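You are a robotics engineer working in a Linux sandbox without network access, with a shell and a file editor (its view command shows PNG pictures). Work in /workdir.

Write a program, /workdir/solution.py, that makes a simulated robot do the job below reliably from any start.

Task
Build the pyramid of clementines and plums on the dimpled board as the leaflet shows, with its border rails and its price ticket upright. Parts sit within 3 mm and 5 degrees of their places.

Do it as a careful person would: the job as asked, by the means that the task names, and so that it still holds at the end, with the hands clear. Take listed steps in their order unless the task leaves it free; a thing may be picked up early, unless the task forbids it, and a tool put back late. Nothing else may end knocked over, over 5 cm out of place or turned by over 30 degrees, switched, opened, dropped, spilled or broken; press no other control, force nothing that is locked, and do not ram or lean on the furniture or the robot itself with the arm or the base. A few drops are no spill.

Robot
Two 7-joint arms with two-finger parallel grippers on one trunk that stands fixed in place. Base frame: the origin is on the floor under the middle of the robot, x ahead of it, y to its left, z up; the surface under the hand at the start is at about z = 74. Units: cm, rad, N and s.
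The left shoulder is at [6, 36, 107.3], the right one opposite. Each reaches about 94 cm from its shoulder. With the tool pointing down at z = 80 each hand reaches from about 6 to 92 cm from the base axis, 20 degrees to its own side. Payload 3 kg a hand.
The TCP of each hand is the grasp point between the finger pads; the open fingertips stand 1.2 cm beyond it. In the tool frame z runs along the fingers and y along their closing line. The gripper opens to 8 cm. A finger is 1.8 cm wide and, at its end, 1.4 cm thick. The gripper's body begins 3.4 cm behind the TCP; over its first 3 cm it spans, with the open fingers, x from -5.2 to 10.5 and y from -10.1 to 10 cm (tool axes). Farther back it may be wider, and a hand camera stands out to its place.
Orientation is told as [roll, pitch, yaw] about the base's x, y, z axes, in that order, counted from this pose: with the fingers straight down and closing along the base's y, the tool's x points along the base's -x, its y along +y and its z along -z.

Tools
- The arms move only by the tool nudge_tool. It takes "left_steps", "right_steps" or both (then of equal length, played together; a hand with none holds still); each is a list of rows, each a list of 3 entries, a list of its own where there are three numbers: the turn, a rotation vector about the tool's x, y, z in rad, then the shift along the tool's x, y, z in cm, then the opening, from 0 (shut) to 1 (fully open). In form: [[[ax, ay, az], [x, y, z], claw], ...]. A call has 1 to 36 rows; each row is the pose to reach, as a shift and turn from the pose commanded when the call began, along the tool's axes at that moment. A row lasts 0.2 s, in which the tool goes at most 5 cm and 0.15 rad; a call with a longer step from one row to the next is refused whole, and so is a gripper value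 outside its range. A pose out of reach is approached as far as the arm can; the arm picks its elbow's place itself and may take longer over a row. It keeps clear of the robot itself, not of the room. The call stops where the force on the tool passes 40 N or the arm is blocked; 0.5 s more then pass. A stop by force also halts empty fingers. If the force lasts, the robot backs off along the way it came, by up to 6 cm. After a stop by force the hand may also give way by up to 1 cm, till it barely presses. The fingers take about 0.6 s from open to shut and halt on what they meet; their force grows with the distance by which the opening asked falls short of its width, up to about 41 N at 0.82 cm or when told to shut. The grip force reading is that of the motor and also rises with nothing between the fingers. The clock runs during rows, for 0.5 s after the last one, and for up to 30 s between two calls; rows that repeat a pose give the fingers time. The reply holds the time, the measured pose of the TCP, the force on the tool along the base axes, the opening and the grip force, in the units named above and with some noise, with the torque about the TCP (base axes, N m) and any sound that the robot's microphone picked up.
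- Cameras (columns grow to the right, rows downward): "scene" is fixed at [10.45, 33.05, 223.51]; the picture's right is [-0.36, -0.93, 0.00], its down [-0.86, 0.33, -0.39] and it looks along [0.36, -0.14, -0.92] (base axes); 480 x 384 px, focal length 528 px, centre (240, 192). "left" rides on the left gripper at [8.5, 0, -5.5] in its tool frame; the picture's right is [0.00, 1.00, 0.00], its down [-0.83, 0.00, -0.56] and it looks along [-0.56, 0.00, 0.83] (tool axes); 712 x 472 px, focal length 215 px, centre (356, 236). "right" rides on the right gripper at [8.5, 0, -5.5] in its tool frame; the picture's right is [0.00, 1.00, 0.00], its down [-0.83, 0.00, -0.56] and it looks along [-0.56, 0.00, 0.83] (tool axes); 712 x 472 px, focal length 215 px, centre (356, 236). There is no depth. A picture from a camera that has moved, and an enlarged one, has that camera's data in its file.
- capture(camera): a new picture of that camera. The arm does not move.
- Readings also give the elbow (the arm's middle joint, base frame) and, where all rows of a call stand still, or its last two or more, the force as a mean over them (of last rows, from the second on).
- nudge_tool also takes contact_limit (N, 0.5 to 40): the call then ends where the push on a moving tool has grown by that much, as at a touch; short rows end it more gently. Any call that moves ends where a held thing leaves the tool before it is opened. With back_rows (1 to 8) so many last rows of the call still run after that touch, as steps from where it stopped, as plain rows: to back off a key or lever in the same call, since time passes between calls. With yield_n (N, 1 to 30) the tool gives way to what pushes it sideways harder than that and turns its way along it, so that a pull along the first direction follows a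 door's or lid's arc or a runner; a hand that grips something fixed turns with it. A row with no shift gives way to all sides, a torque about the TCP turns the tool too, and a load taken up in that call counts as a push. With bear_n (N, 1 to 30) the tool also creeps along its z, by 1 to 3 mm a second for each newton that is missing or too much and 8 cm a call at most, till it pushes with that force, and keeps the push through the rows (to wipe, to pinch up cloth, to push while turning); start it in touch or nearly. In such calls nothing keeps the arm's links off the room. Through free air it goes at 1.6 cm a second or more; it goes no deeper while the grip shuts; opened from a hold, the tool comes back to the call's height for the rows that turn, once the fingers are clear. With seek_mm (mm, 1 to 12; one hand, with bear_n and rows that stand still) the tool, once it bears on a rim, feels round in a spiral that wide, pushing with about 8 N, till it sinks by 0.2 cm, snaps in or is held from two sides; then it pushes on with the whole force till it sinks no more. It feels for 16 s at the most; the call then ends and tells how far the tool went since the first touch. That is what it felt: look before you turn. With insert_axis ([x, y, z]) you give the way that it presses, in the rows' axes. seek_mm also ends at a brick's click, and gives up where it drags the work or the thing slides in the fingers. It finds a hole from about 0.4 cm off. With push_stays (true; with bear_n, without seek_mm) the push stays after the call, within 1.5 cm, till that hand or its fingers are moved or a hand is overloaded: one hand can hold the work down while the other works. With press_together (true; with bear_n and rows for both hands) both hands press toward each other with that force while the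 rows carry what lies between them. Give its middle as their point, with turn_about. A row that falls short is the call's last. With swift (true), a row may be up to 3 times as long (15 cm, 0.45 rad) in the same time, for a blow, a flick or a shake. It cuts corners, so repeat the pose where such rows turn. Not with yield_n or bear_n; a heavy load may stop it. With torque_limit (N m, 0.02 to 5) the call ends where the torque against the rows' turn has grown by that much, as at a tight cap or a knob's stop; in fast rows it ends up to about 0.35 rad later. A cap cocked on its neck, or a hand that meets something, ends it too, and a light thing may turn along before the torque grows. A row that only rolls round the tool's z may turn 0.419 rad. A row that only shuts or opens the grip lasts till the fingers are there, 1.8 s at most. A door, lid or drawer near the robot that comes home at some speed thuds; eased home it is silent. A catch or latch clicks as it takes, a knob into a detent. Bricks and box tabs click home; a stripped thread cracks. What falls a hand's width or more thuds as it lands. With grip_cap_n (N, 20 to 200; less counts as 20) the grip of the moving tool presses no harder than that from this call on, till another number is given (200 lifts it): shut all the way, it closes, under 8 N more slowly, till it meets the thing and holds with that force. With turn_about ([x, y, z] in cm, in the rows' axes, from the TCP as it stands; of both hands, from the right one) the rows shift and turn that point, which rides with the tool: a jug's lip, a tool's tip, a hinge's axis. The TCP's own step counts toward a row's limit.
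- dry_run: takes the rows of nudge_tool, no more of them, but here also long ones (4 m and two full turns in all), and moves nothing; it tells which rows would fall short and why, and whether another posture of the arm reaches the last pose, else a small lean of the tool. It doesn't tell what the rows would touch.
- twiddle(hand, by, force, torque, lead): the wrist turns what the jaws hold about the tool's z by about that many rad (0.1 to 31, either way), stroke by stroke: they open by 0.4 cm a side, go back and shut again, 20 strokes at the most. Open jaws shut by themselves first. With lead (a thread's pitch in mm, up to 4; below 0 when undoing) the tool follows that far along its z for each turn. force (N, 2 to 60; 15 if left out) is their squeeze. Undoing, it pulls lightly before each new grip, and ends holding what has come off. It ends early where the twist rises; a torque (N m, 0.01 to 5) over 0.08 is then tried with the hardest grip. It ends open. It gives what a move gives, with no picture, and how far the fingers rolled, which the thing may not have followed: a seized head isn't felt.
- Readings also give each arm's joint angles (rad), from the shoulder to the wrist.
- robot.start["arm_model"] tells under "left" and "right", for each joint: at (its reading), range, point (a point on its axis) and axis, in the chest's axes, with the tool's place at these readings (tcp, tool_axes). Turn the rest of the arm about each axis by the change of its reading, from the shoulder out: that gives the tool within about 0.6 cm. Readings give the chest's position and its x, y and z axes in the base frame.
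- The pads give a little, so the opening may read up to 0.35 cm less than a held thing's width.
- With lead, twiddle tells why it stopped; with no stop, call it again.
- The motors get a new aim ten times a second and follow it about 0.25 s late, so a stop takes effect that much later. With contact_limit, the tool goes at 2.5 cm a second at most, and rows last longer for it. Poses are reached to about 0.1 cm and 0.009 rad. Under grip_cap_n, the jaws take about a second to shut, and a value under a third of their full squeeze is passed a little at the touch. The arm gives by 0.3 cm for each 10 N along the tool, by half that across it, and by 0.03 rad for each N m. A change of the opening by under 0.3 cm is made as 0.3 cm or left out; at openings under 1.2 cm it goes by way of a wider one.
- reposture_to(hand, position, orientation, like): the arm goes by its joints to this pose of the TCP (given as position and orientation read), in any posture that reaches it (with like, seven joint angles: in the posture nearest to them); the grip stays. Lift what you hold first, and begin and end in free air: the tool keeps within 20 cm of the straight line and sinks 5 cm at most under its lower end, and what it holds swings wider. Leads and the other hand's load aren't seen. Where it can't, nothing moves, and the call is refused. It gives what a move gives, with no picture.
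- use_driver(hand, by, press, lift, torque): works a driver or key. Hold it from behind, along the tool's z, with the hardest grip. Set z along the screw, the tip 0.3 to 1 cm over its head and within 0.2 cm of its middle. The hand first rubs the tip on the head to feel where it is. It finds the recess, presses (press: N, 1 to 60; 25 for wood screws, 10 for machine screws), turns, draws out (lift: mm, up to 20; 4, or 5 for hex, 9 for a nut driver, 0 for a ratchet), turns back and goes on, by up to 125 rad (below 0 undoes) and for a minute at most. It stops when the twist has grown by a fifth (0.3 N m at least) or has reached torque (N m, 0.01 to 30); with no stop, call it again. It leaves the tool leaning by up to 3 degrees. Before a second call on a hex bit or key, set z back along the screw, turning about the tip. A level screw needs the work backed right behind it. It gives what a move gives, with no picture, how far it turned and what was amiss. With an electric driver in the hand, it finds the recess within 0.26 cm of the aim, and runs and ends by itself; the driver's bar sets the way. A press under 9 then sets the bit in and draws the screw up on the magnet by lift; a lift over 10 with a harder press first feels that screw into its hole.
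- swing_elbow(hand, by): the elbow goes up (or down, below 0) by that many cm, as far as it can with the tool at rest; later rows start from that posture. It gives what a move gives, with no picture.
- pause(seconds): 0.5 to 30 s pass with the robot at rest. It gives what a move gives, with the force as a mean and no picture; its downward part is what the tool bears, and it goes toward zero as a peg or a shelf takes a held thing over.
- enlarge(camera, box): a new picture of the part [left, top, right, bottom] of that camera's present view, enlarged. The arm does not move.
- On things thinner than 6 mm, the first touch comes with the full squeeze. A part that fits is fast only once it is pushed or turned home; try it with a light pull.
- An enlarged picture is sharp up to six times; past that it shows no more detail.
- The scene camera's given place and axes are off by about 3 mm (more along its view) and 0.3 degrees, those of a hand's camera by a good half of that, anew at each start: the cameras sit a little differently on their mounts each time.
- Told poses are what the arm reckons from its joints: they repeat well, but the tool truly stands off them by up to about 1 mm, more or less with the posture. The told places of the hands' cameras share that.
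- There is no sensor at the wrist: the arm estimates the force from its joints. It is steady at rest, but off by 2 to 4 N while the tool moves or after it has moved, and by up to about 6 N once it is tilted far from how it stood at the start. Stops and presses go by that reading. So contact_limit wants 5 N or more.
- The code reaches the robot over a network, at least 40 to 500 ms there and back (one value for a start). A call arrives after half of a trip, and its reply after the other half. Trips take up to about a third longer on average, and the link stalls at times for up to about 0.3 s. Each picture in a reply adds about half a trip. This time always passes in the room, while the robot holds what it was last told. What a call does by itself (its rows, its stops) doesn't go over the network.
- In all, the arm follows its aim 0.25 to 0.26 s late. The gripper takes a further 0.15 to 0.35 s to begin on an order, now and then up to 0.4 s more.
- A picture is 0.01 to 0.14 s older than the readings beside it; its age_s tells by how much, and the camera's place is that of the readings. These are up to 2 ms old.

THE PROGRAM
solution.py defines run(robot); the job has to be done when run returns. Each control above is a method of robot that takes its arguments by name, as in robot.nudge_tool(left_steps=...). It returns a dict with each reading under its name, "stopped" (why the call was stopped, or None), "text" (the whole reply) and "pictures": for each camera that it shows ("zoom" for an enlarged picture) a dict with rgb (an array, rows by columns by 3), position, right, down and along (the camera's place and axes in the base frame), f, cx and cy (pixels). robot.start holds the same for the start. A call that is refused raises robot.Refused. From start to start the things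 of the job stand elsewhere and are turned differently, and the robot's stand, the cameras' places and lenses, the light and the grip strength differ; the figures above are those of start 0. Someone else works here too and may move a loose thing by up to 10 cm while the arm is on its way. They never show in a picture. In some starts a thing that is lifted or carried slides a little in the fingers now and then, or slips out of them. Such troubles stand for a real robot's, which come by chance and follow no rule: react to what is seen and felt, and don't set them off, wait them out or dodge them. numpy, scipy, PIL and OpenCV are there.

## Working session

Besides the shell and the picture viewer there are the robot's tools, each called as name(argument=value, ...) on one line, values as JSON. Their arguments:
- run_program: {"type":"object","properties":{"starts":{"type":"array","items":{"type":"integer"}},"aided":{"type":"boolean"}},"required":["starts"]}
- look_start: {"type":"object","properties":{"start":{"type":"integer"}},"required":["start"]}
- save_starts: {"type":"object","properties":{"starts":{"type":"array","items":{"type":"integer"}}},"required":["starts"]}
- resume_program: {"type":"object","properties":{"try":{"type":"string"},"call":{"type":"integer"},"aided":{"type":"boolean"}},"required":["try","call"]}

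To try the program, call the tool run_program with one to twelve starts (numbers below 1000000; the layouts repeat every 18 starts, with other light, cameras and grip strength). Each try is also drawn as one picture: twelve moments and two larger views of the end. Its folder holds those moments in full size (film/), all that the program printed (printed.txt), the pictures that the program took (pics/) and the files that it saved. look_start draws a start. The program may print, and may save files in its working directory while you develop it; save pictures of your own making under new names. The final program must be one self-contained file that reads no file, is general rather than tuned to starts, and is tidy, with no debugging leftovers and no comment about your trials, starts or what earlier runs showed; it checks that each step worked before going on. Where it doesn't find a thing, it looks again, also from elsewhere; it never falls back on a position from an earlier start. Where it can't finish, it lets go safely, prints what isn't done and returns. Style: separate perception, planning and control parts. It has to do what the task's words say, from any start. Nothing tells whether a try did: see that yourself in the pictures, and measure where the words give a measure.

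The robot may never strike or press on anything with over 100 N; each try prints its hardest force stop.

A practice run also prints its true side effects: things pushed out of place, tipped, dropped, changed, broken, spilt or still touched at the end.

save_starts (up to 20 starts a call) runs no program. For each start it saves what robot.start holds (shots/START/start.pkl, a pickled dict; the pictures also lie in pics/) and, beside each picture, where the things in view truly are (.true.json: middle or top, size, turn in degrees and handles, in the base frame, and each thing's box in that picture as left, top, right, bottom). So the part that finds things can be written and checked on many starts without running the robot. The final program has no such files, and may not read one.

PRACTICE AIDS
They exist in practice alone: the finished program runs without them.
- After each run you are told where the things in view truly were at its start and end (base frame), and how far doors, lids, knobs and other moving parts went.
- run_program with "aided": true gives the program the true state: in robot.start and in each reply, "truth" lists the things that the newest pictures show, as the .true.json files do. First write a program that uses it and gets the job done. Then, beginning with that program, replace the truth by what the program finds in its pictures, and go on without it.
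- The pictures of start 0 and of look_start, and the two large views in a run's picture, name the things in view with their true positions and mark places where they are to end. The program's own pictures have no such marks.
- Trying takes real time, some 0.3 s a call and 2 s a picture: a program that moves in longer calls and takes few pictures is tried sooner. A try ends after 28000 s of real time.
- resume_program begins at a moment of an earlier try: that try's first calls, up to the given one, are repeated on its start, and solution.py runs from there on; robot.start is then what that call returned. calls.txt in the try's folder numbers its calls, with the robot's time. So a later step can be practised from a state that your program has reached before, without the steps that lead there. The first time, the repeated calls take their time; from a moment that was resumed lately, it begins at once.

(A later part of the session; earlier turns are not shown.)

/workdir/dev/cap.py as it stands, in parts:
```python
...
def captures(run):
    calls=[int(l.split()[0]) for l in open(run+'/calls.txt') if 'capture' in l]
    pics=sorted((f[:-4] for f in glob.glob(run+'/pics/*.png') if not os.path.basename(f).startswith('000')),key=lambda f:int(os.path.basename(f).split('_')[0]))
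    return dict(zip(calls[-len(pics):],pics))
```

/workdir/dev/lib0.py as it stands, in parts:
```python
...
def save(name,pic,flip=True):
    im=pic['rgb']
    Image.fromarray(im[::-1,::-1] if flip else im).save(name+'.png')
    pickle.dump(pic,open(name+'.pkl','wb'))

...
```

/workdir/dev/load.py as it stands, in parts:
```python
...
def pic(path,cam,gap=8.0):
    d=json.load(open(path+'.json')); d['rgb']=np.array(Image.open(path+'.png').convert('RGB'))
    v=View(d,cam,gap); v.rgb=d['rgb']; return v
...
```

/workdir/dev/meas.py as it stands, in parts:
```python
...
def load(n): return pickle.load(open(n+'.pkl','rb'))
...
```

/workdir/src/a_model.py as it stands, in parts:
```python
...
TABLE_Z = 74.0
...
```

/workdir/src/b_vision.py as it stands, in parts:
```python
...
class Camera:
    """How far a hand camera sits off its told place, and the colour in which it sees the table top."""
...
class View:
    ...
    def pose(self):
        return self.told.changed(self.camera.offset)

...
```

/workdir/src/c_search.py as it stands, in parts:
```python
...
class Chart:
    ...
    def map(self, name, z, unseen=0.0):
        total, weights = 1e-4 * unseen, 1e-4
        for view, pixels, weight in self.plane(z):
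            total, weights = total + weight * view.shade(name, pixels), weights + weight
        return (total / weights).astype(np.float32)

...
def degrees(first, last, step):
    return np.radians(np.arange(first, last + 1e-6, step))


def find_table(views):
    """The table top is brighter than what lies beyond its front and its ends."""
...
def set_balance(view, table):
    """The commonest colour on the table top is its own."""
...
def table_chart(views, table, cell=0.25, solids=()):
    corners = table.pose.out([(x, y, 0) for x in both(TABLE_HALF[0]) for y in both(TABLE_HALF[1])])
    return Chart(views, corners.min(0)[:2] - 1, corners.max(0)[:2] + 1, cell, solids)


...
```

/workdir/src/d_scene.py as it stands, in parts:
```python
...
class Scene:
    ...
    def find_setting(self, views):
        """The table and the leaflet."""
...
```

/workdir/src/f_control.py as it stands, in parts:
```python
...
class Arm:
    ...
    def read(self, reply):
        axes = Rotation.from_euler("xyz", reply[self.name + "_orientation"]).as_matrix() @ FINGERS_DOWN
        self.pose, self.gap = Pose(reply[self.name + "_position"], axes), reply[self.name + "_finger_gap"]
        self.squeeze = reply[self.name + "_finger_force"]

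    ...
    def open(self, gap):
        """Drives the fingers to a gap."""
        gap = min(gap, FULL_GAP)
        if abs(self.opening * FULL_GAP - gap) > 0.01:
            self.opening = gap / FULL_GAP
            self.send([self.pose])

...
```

```bash
cd /workdir && cat src/e_plan.py
```

```text
# ======================================================================================================
# Planning: stances of the hand, the room around the arm, and routes
# ======================================================================================================
# A stance is (x, y, z, yaw, lean x, lean y): fingers down, turned by yaw, then pointing towards the lean.
# A side is 1 for the left arm and -1 for the right one.

def stance_axes(stances):
    stances = np.asarray(stances, float)
    return turn(stances[..., 5:6] * X - stances[..., 4:5] * Y) @ turn(stances[..., 3:4] * Z) @ FINGERS_DOWN


def stance_pose(stance):
    return Pose(stance[:3], stance_axes(stance))


def bearing(side, points):
    return np.arctan2(points[..., 1] - side * SHOULDER[1], points[..., 0] - SHOULDER[0])


def stance_of(side, pose):
    """The stance of a tool pose, with the yaw as the wrist gets there."""
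    lean = unit(pose.R[:2, 2]) * np.arccos(np.clip(-pose.R[2, 2], -1, 1))
    yaw = Pose(pose.p, turn([-lean[1], lean[0], 0]) @ pose.R @ FINGERS_DOWN).yaw
    middle = bearing(side, pose.p) + side * WRIST_TURN.mean()
    return np.array([*pose.p, middle + wrap(yaw - middle), *lean])


def moved(stances, shift):
    return stances + np.concatenate(np.broadcast_arrays(shift, np.zeros(3)), -1)


def drawn_back(stances, distance):
    return moved(stances, -distance * stance_axes(stances)[..., 2])


def between(a, b, step, turn_step):
    """Stances from just after a up to b."""
    count = int(max(norm(b[:3] - a[:3]) / step, norm(b[3:] - a[3:]) / turn_step)) + 1
    return a + np.outer(np.arange(1, count + 1) / count, b - a)


def arm_balls(side, stances):
    """The wrist's middle, and the centres and radii of balls that cover the wrist and the forearm."""
    tcp, along = stances[:, :3], stance_axes(stances)[:, :, 2]
    ahead = unit((tcp - WRIST_BACK * along - SHOULDER * [1, side, 1]) * [1, 1, 0])
    forearm = unit(ahead - 0.5 * Z)
    across = unit(forearm - along * (forearm * along).sum(-1, keepdims=True))
    wrist, inwards = tcp - WRIST_BACK * along - WRIST_ASIDE * across, side * np.cross(along, across)
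    balls = [(tcp - back * along, 4.6) for back in (12.5, 15, 17.5, 20, 23, 26)]
    balls += [(wrist + 4.4 * across, 5.0), (wrist, 5.6), (wrist + 4 * inwards, 5.6), (wrist + 8 * inwards, 5.4),
              (wrist + 7 * inwards - 7 * forearm, 5.0), (wrist - 16 * forearm, 7.0)]
    return wrist, np.stack([centre for centre, _ in balls], 1), np.array([radius for _, radius in balls])


def ease(side, stances):
    """1 or more where the arm is at ease, falling to 0 at the end of its reach."""
    stretch = norm(arm_balls(side, stances)[0] - SHOULDER * [1, side, 1])
    twist = side * (stances[:, 3] - bearing(side, stances))
    return np.min([(stretch - STRETCH[0]) / 3, (STRETCH[1] - stretch) / 2,
                   (twist - WRIST_TURN[0]) / 0.3, (WRIST_TURN[1] - twist) / 0.3], axis=0)


def strain(side, stances):
    spare = ease(side, stances)
    return np.where(spare < 0, np.inf, ramp(spare, 1, 0))


def crowding_of(share):
    """0 with a full share of the berth, growing as it shrinks, and fast once a touch is likely."""
    return 5 * np.maximum(1 - share, 0) ** 2 + 60 * np.maximum(0.15 - share, 0)


class Space:
    """What the arm has to keep clear of, each solid with the berth that it should be given."""

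    FAR = 4.0

    def __init__(self, table, things):
        depth, width = TABLE_HALF
        room = [(Box.span(both(99), both(99), (-9, 0)), 1.4), (Box.span((depth, 99), both(99), (0, 99)), 1.4)]
        for side in (-1, 1):
            room += [(Box.span((-depth - 15, depth), (side * (width + 2), side * 99), (0, 12)), 1.6),
                     (Box.span((depth - 16, depth), (side * (width + 1), side * 99), (0, 30)), 1.6)]
        self.obstacles = [(solid.placed(table.pose), berth) for solid, berth in room]
        for thing in things:
            berth = 1.6 if thing.kind == "leaflet" else 0.5 if thing.place or thing.kind == "board" else 0.9
            self.obstacles += [(solid, berth) for solid in thing.solids]
        self.table, self.things = table, things
        self.leaflet = next(thing for thing in things if thing.kind == "leaflet")

    def gaps(self, side, stances, gap, load=(), obstacles=None):
        """The distance, for each stance and each obstacle, of the arm and of the solids in its hand."""
        boxes = finger_solids(gap) + HAND_BODY + HAND_FITTINGS + [part for part in load if isinstance(part, Box)]
        parts = boxes + [part for part in load if isinstance(part, Ball)]
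        wire = np.concatenate([box.wire(0.7) for box in boxes])
        tcp, axes = stances[:, :3], stance_axes(stances)
        _, centres, radii = arm_balls(side, stances)
        middle = tcp - 5 * axes[:, :, 2]
        span = norm(wire + 5 * Z).max() + self.FAR
        gaps = []
        for solid, _ in obstacles or self.obstacles:
            least = np.minimum((solid.distance(centres) - radii).min(1), self.FAR)
            near = solid.distance(middle) < span
            if near.any():
                probes, radius = solid.probes()
                probes = (probes - tcp[near, None]) @ axes[near]
                found = [part.distance(probes).min(1) - radius for part in parts]
                if isinstance(solid, Box):
                    turned = axes[near].transpose(0, 2, 1)
                    found.append(solid.distance(tcp[near, None] + wire @ turned).min(1))
                    found += [solid.distance(tcp[near] + ball.centre @ turned) - ball.radius for ball in parts[len(boxes):]]
                least[near] = np.minimum(least[near], np.min(found, axis=0))
            gaps.append(least)
        return np.stack(gaps, 1)

    def crowding(self, side, stances, gap, load=()):
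        return crowding_of((self.gaps(side, stances, gap, load) / [berth for _, berth in self.obstacles]).min(1))

    def near_wall(self, side, a, b, gap, load=()):
        return self.gaps(side, between(a, b, 1.5, 0.1), gap, load, self.obstacles[1:2]).min() < 2.0

    def route(self, side, start, goal, gap, load=()):
        """Stances that lead to the goal over the things on the table, or None."""
        goods = Box.span(both(99), both(99), (0, 5.7)).placed(self.table.pose)
        obstacles = self.obstacles + [(goods, 0.3)]
        berths = 1.0 + np.array([berth for _, berth in obstacles])
        ends = np.array([start, goal])
        end_gaps = self.gaps(side, ends, gap, load, obstacles)
        nodes = np.concatenate([ends, self.detours(side, start), self.detours(side, goal)])
        nodes = nodes[np.isfinite(strain(side, nodes)) | (np.arange(len(nodes)) < 2)]
        costs = norm((nodes[:, None] - nodes) * [1, 1, 1.3, 8, 15, 15]) + 0.5

        def shortfall(stances):
            gaps = self.gaps(side, stances, gap, load, obstacles)
            way = norm(stances[:, None, :3] - ends[:, :3])[..., None]
            wanted = np.minimum(berths, (end_gaps + 0.12 * way - 0.1).min(1))
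            needed = np.minimum(0.3 * berths, (np.minimum(end_gaps, 0.5) + 0.04 * way - 0.15).min(1))
            return np.where((gaps < needed).any(1), np.inf, np.maximum(wanted - gaps, 0).max(1))

        blocked = 2 + np.flatnonzero(np.isinf(shortfall(nodes[2:])))
        costs[blocked] = costs[:, blocked] = np.inf
        checked = set()
        while True:
            total, before = dijkstra(costs, indices=1, return_predecessors=True)
            if not np.isfinite(total[0]):
                return None
            chain = [0]
            while chain[-1] != 1:
                chain.append(before[chain[-1]])
            legs = [leg for leg in zip(chain, chain[1:]) if leg not in checked]
            if not legs:
                return nodes[chain[1:]]
            for a, b in legs:
                stances = between(nodes[a], nodes[b], 1.2, 0.1)
                beyond = np.isinf(strain(side, stances[3:])).any()
                costs[a, b] = costs[b, a] = np.inf if beyond else costs[a, b] + 40 * shortfall(stances).max()
                checked |= {(a, b), (b, a)}

    def detours(self, side, stance):
        """Stances above, beside and short of a stance, which lead round the leaflet and the shoulder and over the pyramid."""
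        x, y, _ = self.leaflet.pose.into(stance[:3])
        aside = (0, 4 * np.sign(y), 9 * np.sign(y)) if x > -14 and abs(y) > LEAFLET_HALF - 5 else (0,)
        shifts = [self.leaflet.pose.R @ (back, out, 0) for out in aside for back in {-0.25 * abs(out), min(-14 - x, 0)}]
        outwards = (stance[:3] - SHOULDER * [1, side, 1]) * [1, 1, 0]
        shifts += [unit(outwards) * out for out in (4, 8) if norm(outwards) < 36]
        nodes = [moved(stance, shift + Z * rise) for shift in shifts for rise in (0, 1.2, 3.5, 7, 12)]
        return np.array([node for node in nodes if (node != stance).any()] + [drawn_back(stance, 6)])

    def way_out(self, point):
        """The step by which a hand above a point gets out into the open."""
        x, y, _ = self.leaflet.pose.into(point)
        return self.leaflet.pose.R @ (-1.0, 5.0 * np.sign(y), 1.0) if x > -3 else self.leaflet.pose.R @ (-2.0, 0, 3.0)


# ======================================================================================================
# Planning: how to take a part and how to put it down
# ======================================================================================================

HALF_TURN = Pose.level(0, 0, 0, np.pi)
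FRUIT_DEPTH = 0.5
APPROACH = 4.5
HOPELESS = 16.0
LONGEST_PULL = 4.2
MEETING_POINT, HANDS_APART = np.array([46.0, 0.0, 98.0]), 8.2


class Move:
    """A stance at which the fingers open to gap or shut from it; hold is the part's pose in the tool frame.
    The way leads there; from its last stance, the gate, the hand looks at its work.  It may drag the part to an end."""

    def __init__(self, stance, way, gap, hold, cost, end=None):
        self.stance, self.way, self.gate, self.end = stance, way, way[-1], end
        self.gap, self.hold, self.cost = gap, hold, cost


def best_stance(space, side, stances, costs, gap, bound=np.inf):
    """The index and cost of the best stance under the bound, with the room on the way in and out counted in."""
    stations = [(stances, 1.0), (drawn_back(stances, APPROACH), 0.4), (moved(stances, Z * APPROACH), 0.3),
                (drawn_back(stances, APPROACH / 2), 0.2)]
    costs = costs + np.max([strain(side, station) for station, _ in stations], axis=0)
    best, order = None, np.argsort(costs)
    for first in range(0, len(order), 32):
        batch = order[first:first + 32]
        for station, weight in stations:
            batch = batch[costs[batch] < bound]
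            if len(batch):
                costs[batch] += weight * space.crowding(side, station[batch], gap)
        if len(batch) and costs[batch].min() < bound:
            best = batch[np.argmin(costs[batch])]
            bound = costs[best]
    return best, bound


def preference(now, failed=()):
    """The cost of stances: for turning away from the present one, and for being like those that failed."""
    def cost(stances):
        change = norm(stances[:, 3:] - now[3:])
        likeness = sum(ramp(norm((stances - stance) * [0.1, 0.1, 0.1, 1, 2, 2]), 0.7, 0.2) for stance in failed)
        return 0.12 * change + 0.2 * (change > 0.06) + 1.5 * likeness
    return cost


def attitudes(first_yaw, leans, ways):
    """Rows of (yaw, lean x, lean y) all round."""
    leans = [(0, 0)] + [lean * np.array([np.cos(way), np.sin(way)]) for lean in np.radians(leans)
                        for way in first_yaw + np.arange(ways) * 2 * np.pi / ways]
    return np.array([[yaw, *lean] for yaw in wrap(first_yaw, np.pi / 12) + degrees(-270, 270, 15) for lean in leans])


def round_stances(centre, rows, inside):
    """Stances of these attitudes that bring the point inside, of the tool frame, to the centre."""
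    stances = np.column_stack([np.tile(centre, (len(rows), 1)), rows])
    return moved(stances, -(stance_axes(stances) @ np.asarray(inside)[..., None])[..., 0])


def plan_fruit_take(space, side, fruit, bias, last=None):
    """Takes the best of a grid of attitudes.  In a tight corner, the best of several parts of the grid are
    reshaped for more room.  last is an earlier plan to start from."""
    middle = Z * FRUIT_DEPTH

    def best_of(rows, gap, price, bound):
        stances = round_stances(fruit.pose.p, rows, middle)
        costs = price + 2 * norm(rows[:, 1:]) + bias(stances)
        best, cost = best_stance(space, side, stances, costs, gap, bound)
        return None if best is None else Move(stances[best], [drawn_back(stances[best], APPROACH)], gap, Pose(middle), cost)

    if last:
        move = best_of(last.stance[None, 3:], last.gap, 0, 2.0) if len(last.way) == 1 else thread_in(space, side, fruit, last)
        if move and move.cost < max(last.cost + 2, 2.0):
            return move
    grid = attitudes(0.0, (12, 24, 35), 8)
    move = best_of(grid, 7.2, 0, 1.5) or best_of(grid, 5.9, 0.6, 1.8)
    if move:
        return move
    sector = np.floor(grid[:, 0] / np.radians(45))
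    seeds = filter(None, (best_of(grid[sector == k], 7.2, 0, 200) for k in np.unique(sector)))
    for seed in sorted(seeds, key=lambda seed: seed.cost)[:5]:
        option = thread_in(space, side, fruit, seed)
        option.cost += bias(option.stance[None])[0]
        if option.cost < (move.cost if move else HOPELESS):
            move = option
        if move and move.cost < 3.0:
            break
    return move


def thread_in(space, side, fruit, seed):
    """Reshapes a way to a fruit for the most room.  The unknowns are the hand's attitude, the fruit's place between
    the fingers, and how far the gate lies off the straight way back."""
    gap, way_out = FULL_GAP - 0.1, space.way_out(fruit.pose.p)
    obstacles = space.obstacles + [(fruit.solids[0], 0.6)]
    berths = np.array([berth for _, berth in obstacles])
    usual, scales = np.array([0, 0, 0, 0, 0, FRUIT_DEPTH] + [0] * 6), np.array([9, .5, .5, .4, 2, .6, 5, 5, 4, .7, .5, .5])
    low = np.array([-9, -1.1, -1.1, -0.3, -1.1, 0.1, -4, -4, -2, -1, -1, -1])
    high = np.array([9, 1.1, 1.1, 0.3, 1.1, 0.7, 4, 4, 2, 1, 1, 1])

    def stations(rows):
        grips = round_stances(fruit.pose.p, rows[:, :3], rows[:, 3:6])
        gates = drawn_back(grips, APPROACH) + rows[:, 6:]
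        return np.stack([grips + share * (gates - grips) for share in np.linspace(0, 1, 5)]
                        + [moved(gates, share * way_out) for share in (0.3, 0.6, 1.0)], 1)

    def shares(rows):
        """The share of each berth that is kept at each station, by the arm and by the fruit on its way out."""
        stances = stations(rows).reshape(-1, 6)
        kept = space.gaps(side, stances, gap, obstacles=obstacles) / berths
        centres = stances[:, :3] + stance_axes(stances)[:, :, 2] * FRUIT_DEPTH
        carried = [(solid.distance(centres) - FRUIT_R + 0.5) / 0.9 for solid, _ in space.obstacles[1:]]
        return np.column_stack([kept, np.min(carried, axis=0), 0.3 + ease(side, stances)]).reshape(len(rows), -1)

    def misfit(rows):
        return np.column_stack([np.maximum(1 - shares(rows), 0) ** 2, 0.25 * (rows - usual) / scales])

    def slopes(row):
        values = misfit(row + np.vstack([np.zeros(12), np.diag(scales * 2e-3)]))
        return (values[1:] - values[0]).T / (scales * 2e-3)

    row = np.array([*seed.stance[3:], *seed.hold.p, *(seed.gate - drawn_back(seed.stance, APPROACH))])
    row = least_squares(lambda r: misfit(r[None])[0], np.clip(row, low + 1e-3, high - 1e-3), slopes, (low, high),
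                        x_scale=np.minimum(scales, 1), ftol=3e-3, max_nfev=30).x
    way = stations(row[None])[0]
    cost = 1.0 + 2 * norm(row[1:3]) + crowding_of(shares(row[None]).min()) + strain(side, way).max()
    return Move(way[0], [way[-1], way[4]], gap, Pose(row[3:6]), cost)


def plank_hold(shift, height, pitch):
    return Pose((-shift, 0, height), turn(Y * np.radians(pitch)) @ FINGERS_DOWN).inv()


def plank_holds(kind, roll=0):
    """Ways to hold a rail or the ticket, each with its price: shifted along it, higher, pitched about the closing line.
    The best ones give the camera a view of a rail's end.  One that has rolled over must leave room for the other hand."""
    if kind == "ticket":
        heights, shifts, pitches = (TICKET_TOP - 0.3,), (0, -1.2, 1.2), (0, -10, 10, -20, 20)
    elif roll:
        heights, shifts, pitches = RAIL_HEIGHTS[roll] + np.array([-0.2, 0.1]), (6.5, 5.3, 4.1), (0,)
    else:
        heights, shifts, pitches = (RAIL_TOP - 0.35, RAIL_TOP), (1.5, 0.3, 3.5, -1.8, -3.5, -5.5), (0, -12, 12, -24, 24)
    holds = [(plank_hold(shift, height, pitch), 0.3 * (j + k) + abs(pitch) / 12)
             for j, height in enumerate(heights) for k, shift in enumerate(shifts) for pitch in pitches]
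    return sorted(holds, key=lambda option: option[1])


def plank_stances(side, pose, hold):
    return np.array([stance_of(side, end @ hold.inv()) for end in (pose, pose @ HALF_TURN)])


def plan_plank_take(space, side, plank, target, bias):
    """A rail or the ticket has to be taken in such a way that it can then be put at the target, unless it changes hands."""
    move = None
    for hold, price in plank_holds(plank.kind, plank.roll):
        if price >= (move.cost if move else HOPELESS):
            break
        put = None if plank.roll else plan_put(space, side, plank, hold, target, bias)
        later, stances = put.cost if put else 0, plank_stances(side, plank.pose, hold)
        for spare, extra in ((2.0, 0), (1.2, 0.2), (0.7, 0.6)) if put or plank.roll else ():
            costs, gap = price + extra + later + bias(stances), plank.width + spare
            best, cost = best_stance(space, side, stances, costs, gap, move.cost if move else 2 * HOPELESS)
            if best is not None and cost - later < HOPELESS:
                move = Move(stances[best], [moved(stances[best], Z * APPROACH)], gap, hold, cost)
    return move


def plan_take(space, side, thing, target, bias, last=None):
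    """The space is that without the thing."""
    if thing.kind in FRUITS:
        return plan_fruit_take(space, side, thing, bias, last)
    return plan_plank_take(space, side, thing, target, bias)


def plan_put(space, side, thing, hold, target, bias):
    """How to put down a part that is held so.  Where the fingers have no room, a fruit is let go a little higher."""
    gap, hover = (2.2, 2.8) if thing.kind == "ticket" else (thing.width + 0.7, APPROACH)
    if thing.kind in FRUITS:
        stances = round_stances(target.p, attitudes(target.yaw, (16,), 8), hold.p)
        drops = np.repeat((0.1, 0.4, 0.7, 1.0, 1.4, 1.9, 2.4), len(stances))
        stances = moved(np.tile(stances, (7, 1)), np.outer(drops, Z))
        costs = drops + 1.5 * norm(stances[:, 4:])
    else:
        stances, costs = plank_stances(side, target, hold), 0
    best, cost = best_stance(space, side, stances, costs + bias(stances), gap, HOPELESS)
    return None if best is None else Move(stances[best], [moved(stances[best], Z * hover)], gap, hold, cost)


def plan_hand_over(side, rail):
    """The hands meet at a right angle, with their cameras turned away from each other.  Returns the stance of the
    hand that gives the rail, the move of the one that takes it, and the roll that the rail has for that one."""
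    options, roll = [], (rail.roll + 1) % 2
    hold = plank_hold(HANDS_APART + rail.hold.p[0], RAIL_HEIGHTS[roll] - 0.35, 0)
    for yaw in (0, np.pi):
        give = round_stances(MEETING_POINT, [(-side * yaw, 0, -side * np.pi / 4)], rail.hold.out(Z * RAIL_HEIGHTS[rail.roll] / 2))[0]
        take = round_stances(MEETING_POINT, [(side * (np.pi - yaw), 0, side * np.pi / 4)], hold.out(Z * RAIL_HEIGHTS[roll] / 2))[0]
        _, y, z = ((stance_pose(take) @ hold).inv() @ stance_pose(give) @ rail.hold @ rolled(rail.roll)).R[:, 2]
        move = Move(take, [drawn_back(take, 20), drawn_back(take, APPROACH)], RAIL_TOP + 2.5, hold, -z)
        options.append((give, move, round(np.arctan2(-y, z) / (np.pi / 2)) % 4))
    return min(options, key=lambda option: round(option[1].cost))


def plan_pull(table, leaflet, board, places, limit):
    """The shift of the board away from the leaflet that gives the hand room at those of the places that need it."""
    space, away = Space(table, [leaflet]), -leaflet.pose.R[:, 0]
    pulls = np.arange(0, max(limit, 0) + 0.01, 0.1)
    costs = 0.1 * pulls + 0.5 * (pulls > 0)
    for place in (place for place in places if place.kind not in FRUITS):
        options = [space.crowding(side, moved(stance, np.outer(pulls, away)), WIDTH[place.kind] + 0.8)
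                   for side in (1, -1) for stance in plank_stances(side, board.pose @ place.pose, plank_holds(place.kind)[0][0])]
        costs += np.min(options, axis=0)
    return away * pulls[np.argmin(costs)]


def roomier_pose(space, side, ticket, holder):
    """The pose, a short pull and a slight turn away, in which the ticket would be easiest to take."""
    def free(pose):
        return all(Thing("holder", pose @ ticket.pose.inv() @ holder.pose).gap_to(other) > min(holder.gap_to(other), 1.0) - 0.2
                   for other in space.things)

    def cost(pose):
        holds = plank_holds("ticket")
        stances = np.concatenate([plank_stances(side, pose, hold) for hold, _ in holds])
        costs = np.repeat([price for _, price in holds], 2) + 0.1 * norm(pose.p - ticket.pose.p)
        return best_stance(space, side, stances, costs, 1.5)[1] + abs(wrap(pose.yaw - ticket.pose.yaw))

    poses = [ticket.pose.shifted(turn(Z * way) @ space.leaflet.pose.R[:, 0] * pull) @ Pose.level(0, 0, 0, angle)
             for way in degrees(90, 270, 30) for pull in (2.0, LONGEST_PULL - 0.4) for angle in degrees(-22, 22, 11)]
    return min(filter(free, poses), key=cost, default=ticket.pose)


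def plan_swivel(space, side, ticket, holder, bias):
    """The hand is too wide for a ticket that stands close along the wall or half behind the leaflet.  Shut askew on it,
    or on its very end, the fingers can draw it with its holder to where there is room.  The space is that without the two."""
    end, crowded = roomier_pose(space, side, ticket, holder), Space(space.table, space.things + [ticket])
    grips = [(shift, pitch, degrees(-70, 70, 10), 6.5) for shift in (0, -2, 2) for pitch in (0, -7, 7, -15, 15, -30, 30)]
    grips += [(shift, pitch, degrees(-10, 10, 10), 2.4) for shift in (-3.1, 3.1) for pitch in range(-40, 41, 8)]
    move = None
    for (shift, pitch, skews, gap), flip in itertools.product(grips, (Pose(), HALF_TURN)):
        hold = plank_hold(shift, TICKET_TOP - 0.3, pitch)
        straight, last = ticket.pose @ flip @ hold.inv(), stance_of(side, end @ flip @ hold.inv())
        stances = np.array([stance_of(side, Pose(straight.p, turn(Z * skew) @ straight.R)) for skew in skews])
        load = [solid.placed(hold @ flip @ ticket.pose.inv()) for solid in holder.solids]
        room = np.min([space.gaps(side, stances + share * (last - stances), 1.0, load, space.obstacles[1:]).min(1)
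                       for share in (0, 0.3, 0.6, 1)], axis=0)
        costs = crowding_of(room / 1.2) + strain(side, last[None]) + np.abs(stances[:, 3] - last[3]) + abs(pitch) / 30
        best, cost = best_stance(crowded, side, stances, costs + bias(stances), gap, move.cost if move else HOPELESS)
        if best is not None:
            move = Move(stances[best], [moved(stances[best], Z * APPROACH)], gap, hold, cost, last)
    return move
```

```bash
cd /workdir && sed -n 1,260p src/g_task.py
```

```text
# ======================================================================================================
# The task
# ======================================================================================================

MOST_SETBACKS, MOST_ROUNDS = 8, 70
AIMS = [(0, 0), (0, -0.08), (0, 0.08), (0.12, 0), (-0.12, 0), (0.1, -0.15), (-0.1, 0.15), (-0.1, -0.15), (0.1, 0.15)]


class Unable(Exception):
    """The job cannot be carried on."""


class Job:
    def __init__(self, robot):
        self.arms = [Arm(robot, side) for side in (1, -1)]
        self.scene = Scene()
        self.failed, self.vacated = [], []
        self.setbacks, self.pulled, self.swivelled, self.given_up_on = 0, 0.0, False, 0

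    # ---- getting about -------------------------------------------------------------------------------

    def go(self, arm, stance):
        """Goes to a stance by a free route, feeling its way where that runs close to the wall."""
        space = self.scene.space()
        load = arm.load.solids_at(arm.load.hold) if arm.load else []
        route = space.route(arm.side, arm.stance, stance, arm.gap, load)
        if route is None:
            note("no route", arm.stance, stance)
            return False
        for goal in route:
            start = arm.stance
            if space.near_wall(arm.side, start, goal, arm.gap, load):
                if not arm.move([goal], contact_limit=1.5 * TOUCH_FORCE):
                    return False
            elif not arm.move([goal]):
                return False
        return True

    def park(self, arm):
        rest = np.array([36.0, 42.0 * arm.side, 108.0, 0, 0, 0])
        return arm.near(rest, 3, 0.3) or self.go(arm, rest)

    def travel(self, arm, stance):
        """Goes to a stance once the other arm is out of the way."""
        return all(self.park(other) for other in self.arms if other is not arm) and self.go(arm, stance)

    def bias(self, arm):
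        return preference(arm.stance, self.failed)

    # ---- looking round -------------------------------------------------------------------------------

    def view_of(self, point, height=20.0, yaw=0.0):
        """A view of a point of the table, from the nearest place above it where the hand is clear of the leaflet."""
        table, arm = self.scene.table.pose, next((arm for arm in self.arms if arm.load), self.arms[int(point[1] < 0)])
        x, y, _ = table.into(point)
        x = np.clip(x - 3, -TABLE_HALF[0], table.into(self.scene.leaflet.pose.p)[0] - 8)
        stance = np.array([*table.out((x, np.clip(y, -50, 50), height)), yaw, -0.2, 0])
        while ease(arm.side, stance[None])[0] < 1 and norm(stance[:2] - [40, 30 * arm.side]) > 2:
            stance[:2] += unit([40, 30 * arm.side] - stance[:2])
        self.travel(arm, stance)
        self.still_holds(arm)
        return arm.look()

    def overview(self):
        """A view of each half of the table."""
        views = []
        for arm in self.arms:
            x, y, _ = self.scene.table.pose.out((-6, 34 * arm.side, 0))
            self.go(arm, np.array([x, y, TABLE_Z + 33, 0, -0.25, 0]))
            views.append(arm.look())
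        return views

    def survey(self):
        scene, views = self.scene, []
        for x, y, z in ((38, 28, 112), (32, 36, 118), (36, 22, 122)):
            for arm in self.arms:
                arm.move([np.array([x, y * arm.side, z, 0, 0, 0.0])])
                views.append(arm.look())
            if scene.find_setting(views):
                break
        else:
            raise Unable("the table and the leaflet were not found")
        views += self.overview()
        self.search_board(scene.locate_board(views)[1].p)
        near = [view for arm in self.arms for view in self.calibrate(arm)]
        scene.refine_setting(views + near)
        scene.discover(views)
        note("survey", scene.table.pose.p, scene.leaflet.pose.p, scene.board.pose.p, np.degrees(scene.board.pose.yaw), "missing", scene.missing())

    def calibrate(self, arm):
        """Looks at the board with the hand turned three ways, which tells how its camera sits."""
        views = []
        for yaw in np.radians((45, -30, -105)):
            x, y, _ = self.scene.board.pose.p
            self.travel(arm, np.array([x - 2, y + 3 * arm.side, TABLE_Z + 17, arm.side * yaw, 0, 0]))
            views.append(arm.look())
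        calibrate(arm.camera, self.scene.board, views, self.scene.things)
        note("calibrated", arm.camera.offset[:3], np.degrees(arm.camera.offset[3:]), self.scene.board.pose.p)
        return views

    def search_board(self, around=None):
        """Looks for the board from high enough to see all of it; it may have been moved."""
        around = self.scene.board.pose.p if around is None else around
        for x, y, height in ((0, 0, 22), (-4, 12, 20), (-4, -12, 20), (-6, 0, 28), (0, 30, 26), (0, -30, 26)):
            if self.scene.find_board(self.view_of(around + [x, y, 0], height)):
                return
        raise Unable("the board was not found")

    def search(self):
        """Looks for the missing parts: where one was last seen, on the board, and then all over the table."""
        scene = self.scene
        points = [scene.board.pose.p] + [scene.table.pose.out((x, y, 0)) for x, y in (
            (-12, 25), (12, 30), (12, 50), (-12, 48), (-12, -25), (12, -30), (12, -50), (-12, -48), (-20, 0))]
        if scene.last_seen is not None:
            points = [scene.last_seen] + sorted(points, key=lambda point: norm(point - scene.last_seen))
        for point in points:
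            view = self.view_of(point)
            if norm((point - scene.board.pose.p)[:2]) < 12 and scene.track_board(view):
                scene.inspect([view])
            scene.track_loose(view)
            scene.discover([view])
            if not scene.missing():
                break
        self.given_up_on = scene.missing()

    def inspect(self):
        """Checks from both sides that all that was placed is still there."""
        board = self.scene.board.pose.p
        views = [self.view_of(board + Y * aside - X * 4, 19) for aside in (8, -8)]
        if not all([self.scene.track_board(view) for view in views]):
            self.search_board()
        self.scene.inspect(views)

    # ---- taking a part -------------------------------------------------------------------------------

    def choose(self, things, target):
        """The one of the things that is easiest to bring to the target, the arm for it, and the move that takes it."""
        options = []
        for thing in sorted(things, key=lambda thing: norm(thing.pose.p - target.p)):
            for arm in sorted(self.arms, key=lambda arm: -arm.side * (thing.pose.p[1] + target.p[1] / 2)):
                move = plan_take(self.scene.space(thing), arm.side, thing, target, self.bias(arm))
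                if move:
                    options.append((move.cost, thing, arm, move))
                    break
            if options and options[-1][0] < 1.5:
                break
        return min(options, key=lambda option: option[0])[1:] if options else None

    def enter(self, arm, move):
        """Brings the open hand to the gate of a move."""
        if not arm.near(move.gate, 2.5, 0.4) and not self.travel(arm, move.way[0]):
            return False
        arm.open(move.gap)
        if len(move.way) > 1:
            return arm.creep(move.gate, 1.5 * TOUCH_FORCE) < 0.5
        return arm.near(move.gate, 0.2, 0.02) or arm.move([move.gate])

    def leave(self, arm, move):
        for stance in move.way[::-1]:
            if not (arm.creep(stance, 2 * TOUCH_FORCE) < 1.0 if len(move.way) > 1 else arm.move([stance])):
                return

    def grip(self, arm, thing, move):
        """Goes from the gate down to a part and shuts the fingers on it; if that fails, opens them and goes back."""
        if arm.creep(move.stance) < 0.35 and arm.shut(thing):
            note("  gripped", arm.gap, arm.squeeze, arm.pose.p - move.stance[:3])
            return True
        note("  grip failed", arm.gap, arm.pose.p - move.stance[:3])
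        self.failed.append(move.stance)
        arm.open(move.gap)
        self.leave(arm, move)
        return False

    def finds(self, arm, thing):
        """Brings the thing's pose up to date from the hand's view, and tells whether it is still about there."""
        if thing.place:
            return self.scene.track_board(arm.look())
        self.scene.track_loose(arm.look(), thing, max(0.7 - 0.1 * self.setbacks, 0.4))
        return thing in self.scene.things

    def seize(self, arm, thing, move, replan):
        """Looks at the thing from close by, in case it is not quite where it was, and grips it.  replan gives a new
        move from the last one.  Returns the move that has gripped it."""
        for _ in range(3):
            note(" seize", thing.kind, show(move))
            if not self.enter(arm, move):
                self.failed.append(move.stance)
                return None
            last, move = move, self.finds(arm, thing) and replan(move)
            if move and arm.near(move.gate, 1.2, 0.15):
                return move if self.enter(arm, move) and self.grip(arm, thing, move) else None
            if len(last.way) > 1:
                self.leave(arm, last)
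            if not move:
                break
        return None

    def take(self, arm, thing, target, move):
        """Lifts a part that is to go to the target."""
        scene = self.scene
        move = self.seize(arm, thing, move, lambda last: plan_take(scene.space(thing), arm.side, thing, target, self.bias(arm), last))
        if not move:
            return False
        if thing.kind in RAILS and not scene.on_board(thing):
            self.vacated.append(thing.pose)
        arm.load, thing.hold = thing, move.hold.shifted(-Y * move.hold.p[1])
        if (arm.pose @ thing.hold).R[:, 0] @ thing.pose.R[:, 0] < 0:
            thing.roll = -thing.roll % 4
        if thing.kind in FRUITS and norm(move.stance[4:]) > 0.1:
            arm.move([moved(arm.stance, 0.6 * Z)])
        self.leave(arm, move)
        return self.still_holds(arm)

    def stand_up(self, giver):
        """A rail that has rolled over changes hands until it is held from above.  Returns the hand that has it last."""
        rail = giver.load
        while rail.roll:
            taker = self.arms[int(giver.side > 0)]
            stance, move, roll = plan_hand_over(giver.side, rail)
            arrived = self.travel(giver, stance)
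            if not (self.still_holds(giver) and arrived and self.go(taker, move.way[0])):
                break
            taker.open(move.gap)
            if not (taker.move([move.gate]) and self.grip(taker, Thing(rail.kind, rail.pose, roll), move)):
                taker.move([move.way[0]])
                break
            giver.open(move.gap)
            giver.move([drawn_back(stance, 20)])
            giver.load, taker.load, rail.hold, rail.roll, giver = None, rail, move.hold, roll, taker
        return giver

    def drag(self, arm, move, end):
        """Draws what the fingers have gripped over the table, lets go and rises.  Returns the hand's motion."""
        start = arm.pose
        arm.creep(end, 2.5 * TOUCH_FORCE)
        motion = arm.pose @ start.inv()
        arm.open(min(move.gap, arm.gap + 2.0))
        arm.move([moved(arm.stance, Z * APPROACH)])
        return motion

    def still_holds(self, arm):
        if arm.load and not arm.holds(arm.load):
            arm.load.pose = arm.pose @ arm.load.hold
            self.scene.forget(arm.load)
            arm.load = None
            arm.wait(2.0)
        return bool(arm.load)

    # ---- putting a part down -------------------------------------------------------------------------

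    def line_up(self, arm, goal):
        """Holds the part right above a pose on the board, as the camera sees both.  Returns the move that puts it there."""
        scene, thing, seen = self.scene, arm.load, False
        for _ in range(6):
            move = plan_put(scene.space(), arm.side, thing, thing.hold, scene.board.pose @ goal, preference(arm.stance))
            if not move or seen and arm.near(move.gate, *((1.0, 0.05) if thing.kind in FRUITS else (0.25, 0.01))):
                return move
            note(" put", goal.p, show(move))
```

```bash
cd /workdir && sed -n 260,490p src/g_task.py
```

```text
            note(" put", goal.p, show(move))
            arrived = arm.move([move.gate]) if arm.near(move.gate, 1.0, 0.1) else self.travel(arm, move.gate)
            if not self.still_holds(arm):
                return None
            if arrived:
                view = arm.look()
                seen = scene.track_held(thing, view) or thing.kind in FRUITS
                if not scene.track_board(view):
                    seen = False
                    self.search_board()
                    if not arm.load:
                        return None
        return None

    def lower(self, arm, move, place):
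        """Lowers the part from the gate, and tells whether it has gone into its place."""
        thing = arm.load
        arm.move([moved(move.gate, -0.3 * Z)])
        short = arm.creep(move.stance, speed=CREEP_SPEED / (1 if thing.kind in FRUITS else 2))
        if short > 0.15: note("  lowered", arm.pose.p - move.stance[:3])
        if not self.still_holds(arm) or short > 0.4:
            return False
        if thing.kind in FRUITS:
            return True
        view = arm.look()
        if not (self.scene.track_held(thing, view) and self.scene.track_board(view)):
            return False
        distance, angle = place.miss(self.scene.board, thing.pose)
        note("  seated", ((self.scene.board.pose @ place.pose).inv() @ thing.pose).p, np.degrees(angle))
        return distance < 0.6 and angle < np.radians(3)

    def let_go(self, arm, gap):
        arm.load.pose, arm.load.hold, arm.load = arm.pose @ arm.load.hold, None, None
        arm.open(gap)

    def steady(self, arm, ticket):
        """The ticket may tip over within the play of its slot.  Almost shut about its top, the fingers bring it upright
        and keep it so while they rise.  Returns the view from above it."""
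        stance, gap = arm.stance, arm.gap
        for _ in range(3):
            arm.creep(stance)
            arm.open(2 * ticket.width)
            arm.creep(drawn_back(stance, 2.2))
            arm.open(gap)
            arm.move([drawn_back(stance, APPROACH)])
            view = arm.look()
            self.scene.track_board(view)
            seen = self.scene.seen_at(ticket.place, [view], ticket)[0]
            note("  lean", np.degrees(seen.pose.tilt))
            if seen.pose.tilt < np.radians(3):
                break
        return view

    def put(self, arm, place):
        """Puts the held part in its place, and looks whether it stays there.  It may still be held if that fails."""
        scene, thing, first_hold = self.scene, arm.load, arm.load.hold
        for aside in AIMS[:2] if thing.kind in FRUITS else AIMS:
            move = self.line_up(arm, place.pose @ Pose((*aside, 0)))
            if not move or any(aside) and (first_hold.inv() @ thing.hold).tilt > 0.3:
                return False
            if self.lower(arm, move, place):
                break
            if not arm.load:
                return False
            arm.move([moved(arm.stance, Z * (move.gate[2] - arm.pose.p[2]))])
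            if not self.still_holds(arm):
                return False
        else:
            return False
        self.let_go(arm, move.gap)
        scene.seat(thing, place)
        if thing.kind == "ticket":
            view = self.steady(arm, thing)
        else:
            arm.move([drawn_back(arm.stance, APPROACH)])
            view = arm.look()
            scene.track_board(view)
        if not scene.sits(place, [view], thing):
            scene.forget(thing)
        return thing in scene.things

    def set_down(self, arm, poses):
        """Puts the held part down at the first of the poses that can be reached; failing that, right below the hand."""
        thing = arm.load
        for pose in poses:
            move = plan_put(self.scene.space(), arm.side, thing, thing.hold, pose, preference(arm.stance))
            if move and self.travel(arm, move.gate):
                goal = move.stance
                break
            if not self.still_holds(arm):
                return
        else:
            goal = moved(arm.stance, Z * (TABLE_Z + FINGER_TIP - arm.pose.p[2]))
        arm.creep(goal)
        if self.still_holds(arm):
            self.let_go(arm, thing.width + 1.0)
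            arm.move([drawn_back(arm.stance, APPROACH)])

    def free_spots(self, thing, *also):
        """Poses for a part at the spots that rails were taken from, where it has room for the fingers."""
        others = [other for other in self.scene.things if other is not thing] + list(also)
        spots = [Pose(spot.p + Z * FRUIT_R * (thing.kind in FRUITS), spot.R) for spot in self.vacated[::-1]]
        return [spot for spot in spots if all(Thing(thing.kind, spot, thing.roll).gap_to(other) > 2.0 for other in others)]

    # ---- building ------------------------------------------------------------------------------------

    def make_room(self):
        """The hand is too wide to work close to the leaflet, so the board is drawn a little away from it by its
        nearest rail.  Tells whether anything had to be done."""
        scene = self.scene
        pull = plan_pull(scene.table, scene.leaflet, scene.board, scene.empty(PLACES), LONGEST_PULL - self.pulled)
        handles = [rail for rail in scene.placed() if rail.kind in RAILS and (rail.pose.p - scene.board.pose.p) @ unit(pull) > 7]
        if not handles:
            return False
        note("pull", pull)
        after = Thing("board", scene.board.pose.shifted(pull))
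        for thing in scene.loose():
            spots = self.free_spots(thing, after)
            if spots and thing.gap_to(after) < min(0.6 if thing.kind in FRUITS else 2.2, thing.gap_to(scene.board) - 0.3):
                choice = self.choose([thing], spots[0])
                if choice and self.take(choice[1], thing, spots[0], choice[2]):
                    self.set_down(choice[1], spots)
                return True
        self.draw_board(handles[0], pull)
        return True

    def draw_board(self, rail, pull):
        scene = self.scene
        choice = self.choose([rail], rail.pose)
        if not choice:
            return
        _, arm, move = choice
        move = self.seize(arm, rail, move, lambda _: plan_take(scene.space(rail), arm.side, rail, rail.pose, self.bias(arm)))
        if move:
            shift = (self.drag(arm, move, moved(arm.stance, pull)).out(rail.pose.p) - rail.pose.p) * [1, 1, 0]
            self.pulled += norm(shift)
            scene.move_board(scene.board.pose.shifted(shift))
        if not scene.track_board(arm.look()):
            self.search_board()

    def swivel(self, ticket):
        """Gets the ticket's holder a little way off the wall.  Tells whether there was a way to try that."""
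        scene = self.scene
        holder = next(thing for thing in scene.things if thing.kind == "holder")

        def plan(arm):
            return plan_swivel(scene.space(ticket, holder), arm.side, ticket, holder, self.bias(arm))

        arm = self.arms[int(ticket.pose.p[1] < 0)]
        move = plan(arm)
        if not move:
            return False
        move = self.seize(arm, ticket, move, lambda _: plan(arm))
        if move:
            self.swivelled = True
            self.drag(arm, move, move.end)
            end = arm.pose @ move.hold
            carry(ticket, [holder], Pose.level(*end.p[:2], ticket.pose.p[2], ticket.pose.yaw + wrap(end.yaw - ticket.pose.yaw, np.pi)))
            self.finds(arm, ticket)
        return True

    def next_place(self):
        """The nearest empty place of the first step that is not complete."""
        for step in STEPS:
            if self.scene.empty(step):
                return min(self.scene.empty(step), key=lambda place: self.scene.board.pose.out(place.pose.p)[0])
        return None

    def fill(self, place):
        """Brings a part to a place.  One that has come to lie on the board is taken before any other."""
        scene, target = self.scene, self.scene.board.pose @ place.pose
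        things = scene.loose(place.kind)
        choice = self.choose([thing for thing in things if scene.on_board(thing)], target) or self.choose(things, target)
        if place.kind == "ticket" and things and not self.swivelled and (not choice or choice[2].cost > 6) and self.swivel(things[0]):
            return False
        if not choice:
            raise Unable("no %s %s" % (place.kind, "can be taken" if things else "was found"))
        thing, arm, move = choice
        if not self.take(arm, thing, target, move):
            return False
        origin, arm = thing.pose, self.stand_up(arm)
        if arm.load and not thing.roll and self.put(arm, place):
            return True
        if arm.load:
            self.failed.append(move.stance)
            self.set_down(arm, [origin] + self.free_spots(thing))
            self.inspect()
        return False

    def build(self):
        scene = self.scene
        for _ in range(MOST_ROUNDS):
            checkpoint(self)
            place = self.next_place()
            if scene.missing() > self.given_up_on or place and not scene.loose(place.kind):
                self.search()
                place = self.next_place()
            if not place:
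                self.inspect()
                if not self.next_place():
                    return
            elif self.setbacks < 5 and self.make_room() or not self.fill(place):
                self.setbacks += 1
                if self.setbacks > MOST_SETBACKS:
                    raise Unable("the %s could not be put in its place" % place.kind)
            else:
                self.setbacks, self.failed = 0, []
        raise Unable("parts keep leaving their places")

    def finish(self):
        """Lets go of anything that is still held, and takes the hands away."""
        for arm in self.arms:
            if arm.load:
                self.set_down(arm, self.free_spots(arm.load))
            if self.scene.leaflet and self.park(arm):
                arm.open(FULL_GAP)


def run(robot):
    job = Job(robot)
    try:
        if not restore(job):
            job.survey()
        job.build()
        print("The pyramid is built.")
    except (Unable, robot.Refused) as reason:
        print("Not finished: %s.  Still to be placed: %s." % (reason, ", ".join(place.kind for place in job.scene.empty(PLACES))))
    job.finish()
```

```bash
cd /workdir && cat dev/cap.py dev/show.py dev/sub.py && cat > /tmp/t1.py <<'E'
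exec(open('/workdir/dev/load.py').read())
import sys; sys.path.insert(0,'/workdir/dev')
from cap import captures
C=captures('/workdir/runs/026_start23'); print(C)
cams={'left':Camera(),'right':Camera()}
V=[pic(p,cams['left' if 'left' in p else 'right']) for n,p in sorted(C.items())]
_fit=fit
def fit(t,*a,**k):
    p0=t.pose; r=_fit(t,*a,**k); print('  fit',t.kind,p0.p,t.pose.p,np.degrees(t.pose.yaw),r); return r
for k in (2,4,6):
    s=Scene(); print(k,s.find_setting(V[:k]), s.table and s.table.pose.p, [c.balance for c in cams.values()])
E
python3 /tmp/t1.py; cat shots/5/pics/000_scene.true.json | python3 -c "
import json,sys
for t in json.load(sys.stdin)['things']: print(t['name'],t.get('centre'),t.get('turn'))"
```

```text
import glob,os
def captures(run):
    calls=[int(l.split()[0]) for l in open(run+'/calls.txt') if 'capture' in l]
    pics=sorted((f[:-4] for f in glob.glob(run+'/pics/*.png') if not os.path.basename(f).startswith('000')),key=lambda f:int(os.path.basename(f).split('_')[0]))
    return dict(zip(calls[-len(pics):],pics))
import sys; sys.path.insert(0,'/workdir/dev')
from cap import captures
from PIL import Image, ImageDraw
run=sys.argv[1]; C=captures('/workdir/runs/'+run)
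ims=[]
for n in sys.argv[2:]:
    k=min(C,key=lambda c:abs(c-int(n))); im=Image.open(C[k]+'.png').convert('RGB').rotate(180); ImageDraw.Draw(im).text((5,5),str(k),fill=(255,255,0)); ims.append(im)
cols=min(len(ims),2); W=Image.new('RGB',(712*cols,472*((len(ims)+1)//2)))
for i,im in enumerate(ims): W.paste(im,(712*(i%2),472*(i//2)))
W.save('/tmp/a.png')
def sub(f,a,b,n=1):
    f='/workdir/src/'+f
    s=open(f).read(); assert s.count(a)>=1,(f,a); assert n==0 or s.count(a)==n,(f,a,s.count(a)); open(f,'w').write(s.replace(a,b))
def cut(f,a,b,new):
    f='/workdir/src/'+f
    s=open(f).read(); i=s.index(a); j=len(s) if b is None else s.index(b,i); open(f,'w').write(s[:i]+new+s[j:])
{2: '/workdir/runs/026_start23/pics/002_left', 4: '/workdir/runs/026_start23/pics/005_right', 6: '/workdir/runs/026_start23/pics/007_left', 8: '/workdir/runs/026_start23/pics/010_right', 10: '/workdir/runs/026_start23/pics/012_left', 12: '/workdir/runs/026_start23/pics/015_right'}
  fit table [73. -3. 74.] [74.34 -3.81 74.  ] 0.002634606873062863 (0.9586869253978776, 838)
  fit leaflet [ 72.84 -27.81  74.  ] [ 73.47 -28.31  74.  ] 0.0026366514874409342 (0.44633282557131315, 199)
  fit leaflet [ 72.84 -26.31  74.  ] [ 73.51 -26.51  74.  ] 0.0026313630697265135 (0.5268125381500407, 198)
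  fit leaflet [ 72.84 -29.31  74.  ] [ 73.48 -29.22  74.  ] 0.0026387529124771115 (0.4958322846040249, 200)
  fit leaflet [ 72.84 -24.81  74.  ] [ 73.5  -25.19  74.  ] 0.002632893126572515 (0.44169872579796354, 212)
2 False [74.34 -3.81 74.  ] [array([1.02, 1.  , 0.91], dtype=float32), array([1.06, 1.  , 0.87], dtype=float32)]
  fit table [73. -3. 74.] [74.32 -3.86 74.  ] 0.01664325631581752 (0.9573041076459241, 1735)
  fit leaflet [ 72.8  -27.36  74.  ] [ 73.43 -27.03  74.  ] 0.016638121432613118 (0.4329670231226806, 416)
  fit leaflet [ 72.8  -28.86  74.  ] [ 73.43 -29.1   74.  ] 0.01663979366709402 (0.426470726048315, 426)
  fit leaflet [ 72.8  -25.86  74.  ] [ 73.45 -26.42  74.  ] 0.016639213623056568 (0.4747112088451196, 418)
  fit leaflet [ 72.8  -24.36  74.  ] [ 73.45 -24.5   74.  ] 0.01663295308432597 (0.43535924695884964, 424)
4 False [74.32 -3.86 74.  ] [array([1.01, 1.  , 0.91], dtype=float32), array([1.05, 1.  , 0.88], dtype=float32)]
  fit table [73. -3. 74.] [74.32 -4.16 74.  ] 0.025409084745565056 (0.9627472874374695, 2654)
  fit leaflet [ 72.79 -27.17  74.  ] [ 73.38 -26.84  74.  ] 0.025410534474080784 (0.42953447573105596, 643)
  fit leaflet [ 72.79 -28.67  74.  ] [ 73.38 -28.84  74.  ] 0.025420058351097154 (0.42845184617763316, 654)
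  fit leaflet [ 72.79 -25.67  74.  ] [ 73.39 -26.13  74.  ] 0.02541109673575002 (0.4193008362604216, 652)
  fit leaflet [ 72.79 -30.17  74.  ] [ 73.37 -30.23  74.  ] 0.02542073432582389 (0.37812005010247834, 666)
6 False [74.32 -4.16 74.  ] [array([1.02, 1.  , 0.91], dtype=float32), array([1.06, 1.  , 0.87], dtype=float32)]
dimpled display board [69.5, -8.2, 76.7] None
green border rail [54.5, -33.6, 75.4] None
green border rail [67.7, -32.9, 75.4] None
white border rail [53.3, -10.1, 75.4] None
white border rail [72.4, -33.0, 75.4] None
clementine [60.4, 48.7, 76.4] None
clementine [83.6, 43.9, 76.4] None
clementine [62.6, 21.3, 77.1] None
clementine [54.3, 33.6, 76.4] None
clementine [70.6, 45.5, 76.4] None
clementine [69.6, 27.8, 77.1] None
clementine [69.2, 21.0, 77.1] None
clementine [54.0, 16.9, 76.4] None
clementine [76.7, 34.3, 77.1] None
clementine [92.8, 32.9, 76.4] None
plum [79.1, -25.5, 77.1] None
```

```bash
cd /workdir && python3 dev/show.py 026_start23 2 4 && ls runs | grep -E "start(5|23)$" && grep -h survey runs/*_start5/log.txt runs/*_start23/log.txt; cat > /tmp/t2.py <<'E'
exec(open('/tmp/t1.py').read().split('_fit=fit')[0])
t=find_table(V[:2])
for v in V[:2]: set_balance(v,t)
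ch=table_chart(V[:2],t,0.25)
im=np.concatenate([ch.map('white',TABLE_Z),ch.map('table',TABLE_Z),np.clip(ch.map('light',TABLE_Z)*.5+.6,0,1)],0)
Image.fromarray((im[::-1,::-1]*255).astype(np.uint8)).resize((im.shape[1]*2,im.shape[0]*2)).save('/tmp/b.png')
E
python3 /tmp/t2.py
```

```text
008_start5
015_start5
026_start23
[23 61] survey [74.98 -3.83 74.  ] [84.35 -4.02 74.  ] [70.86 -8.2  74.  ] -91.37 missing 0
{2: '/workdir/runs/026_start23/pics/002_left', 4: '/workdir/runs/026_start23/pics/005_right', 6: '/workdir/runs/026_start23/pics/007_left', 8: '/workdir/runs/026_start23/pics/010_right', 10: '/workdir/runs/026_start23/pics/012_left', 12: '/workdir/runs/026_start23/pics/015_right'}
```

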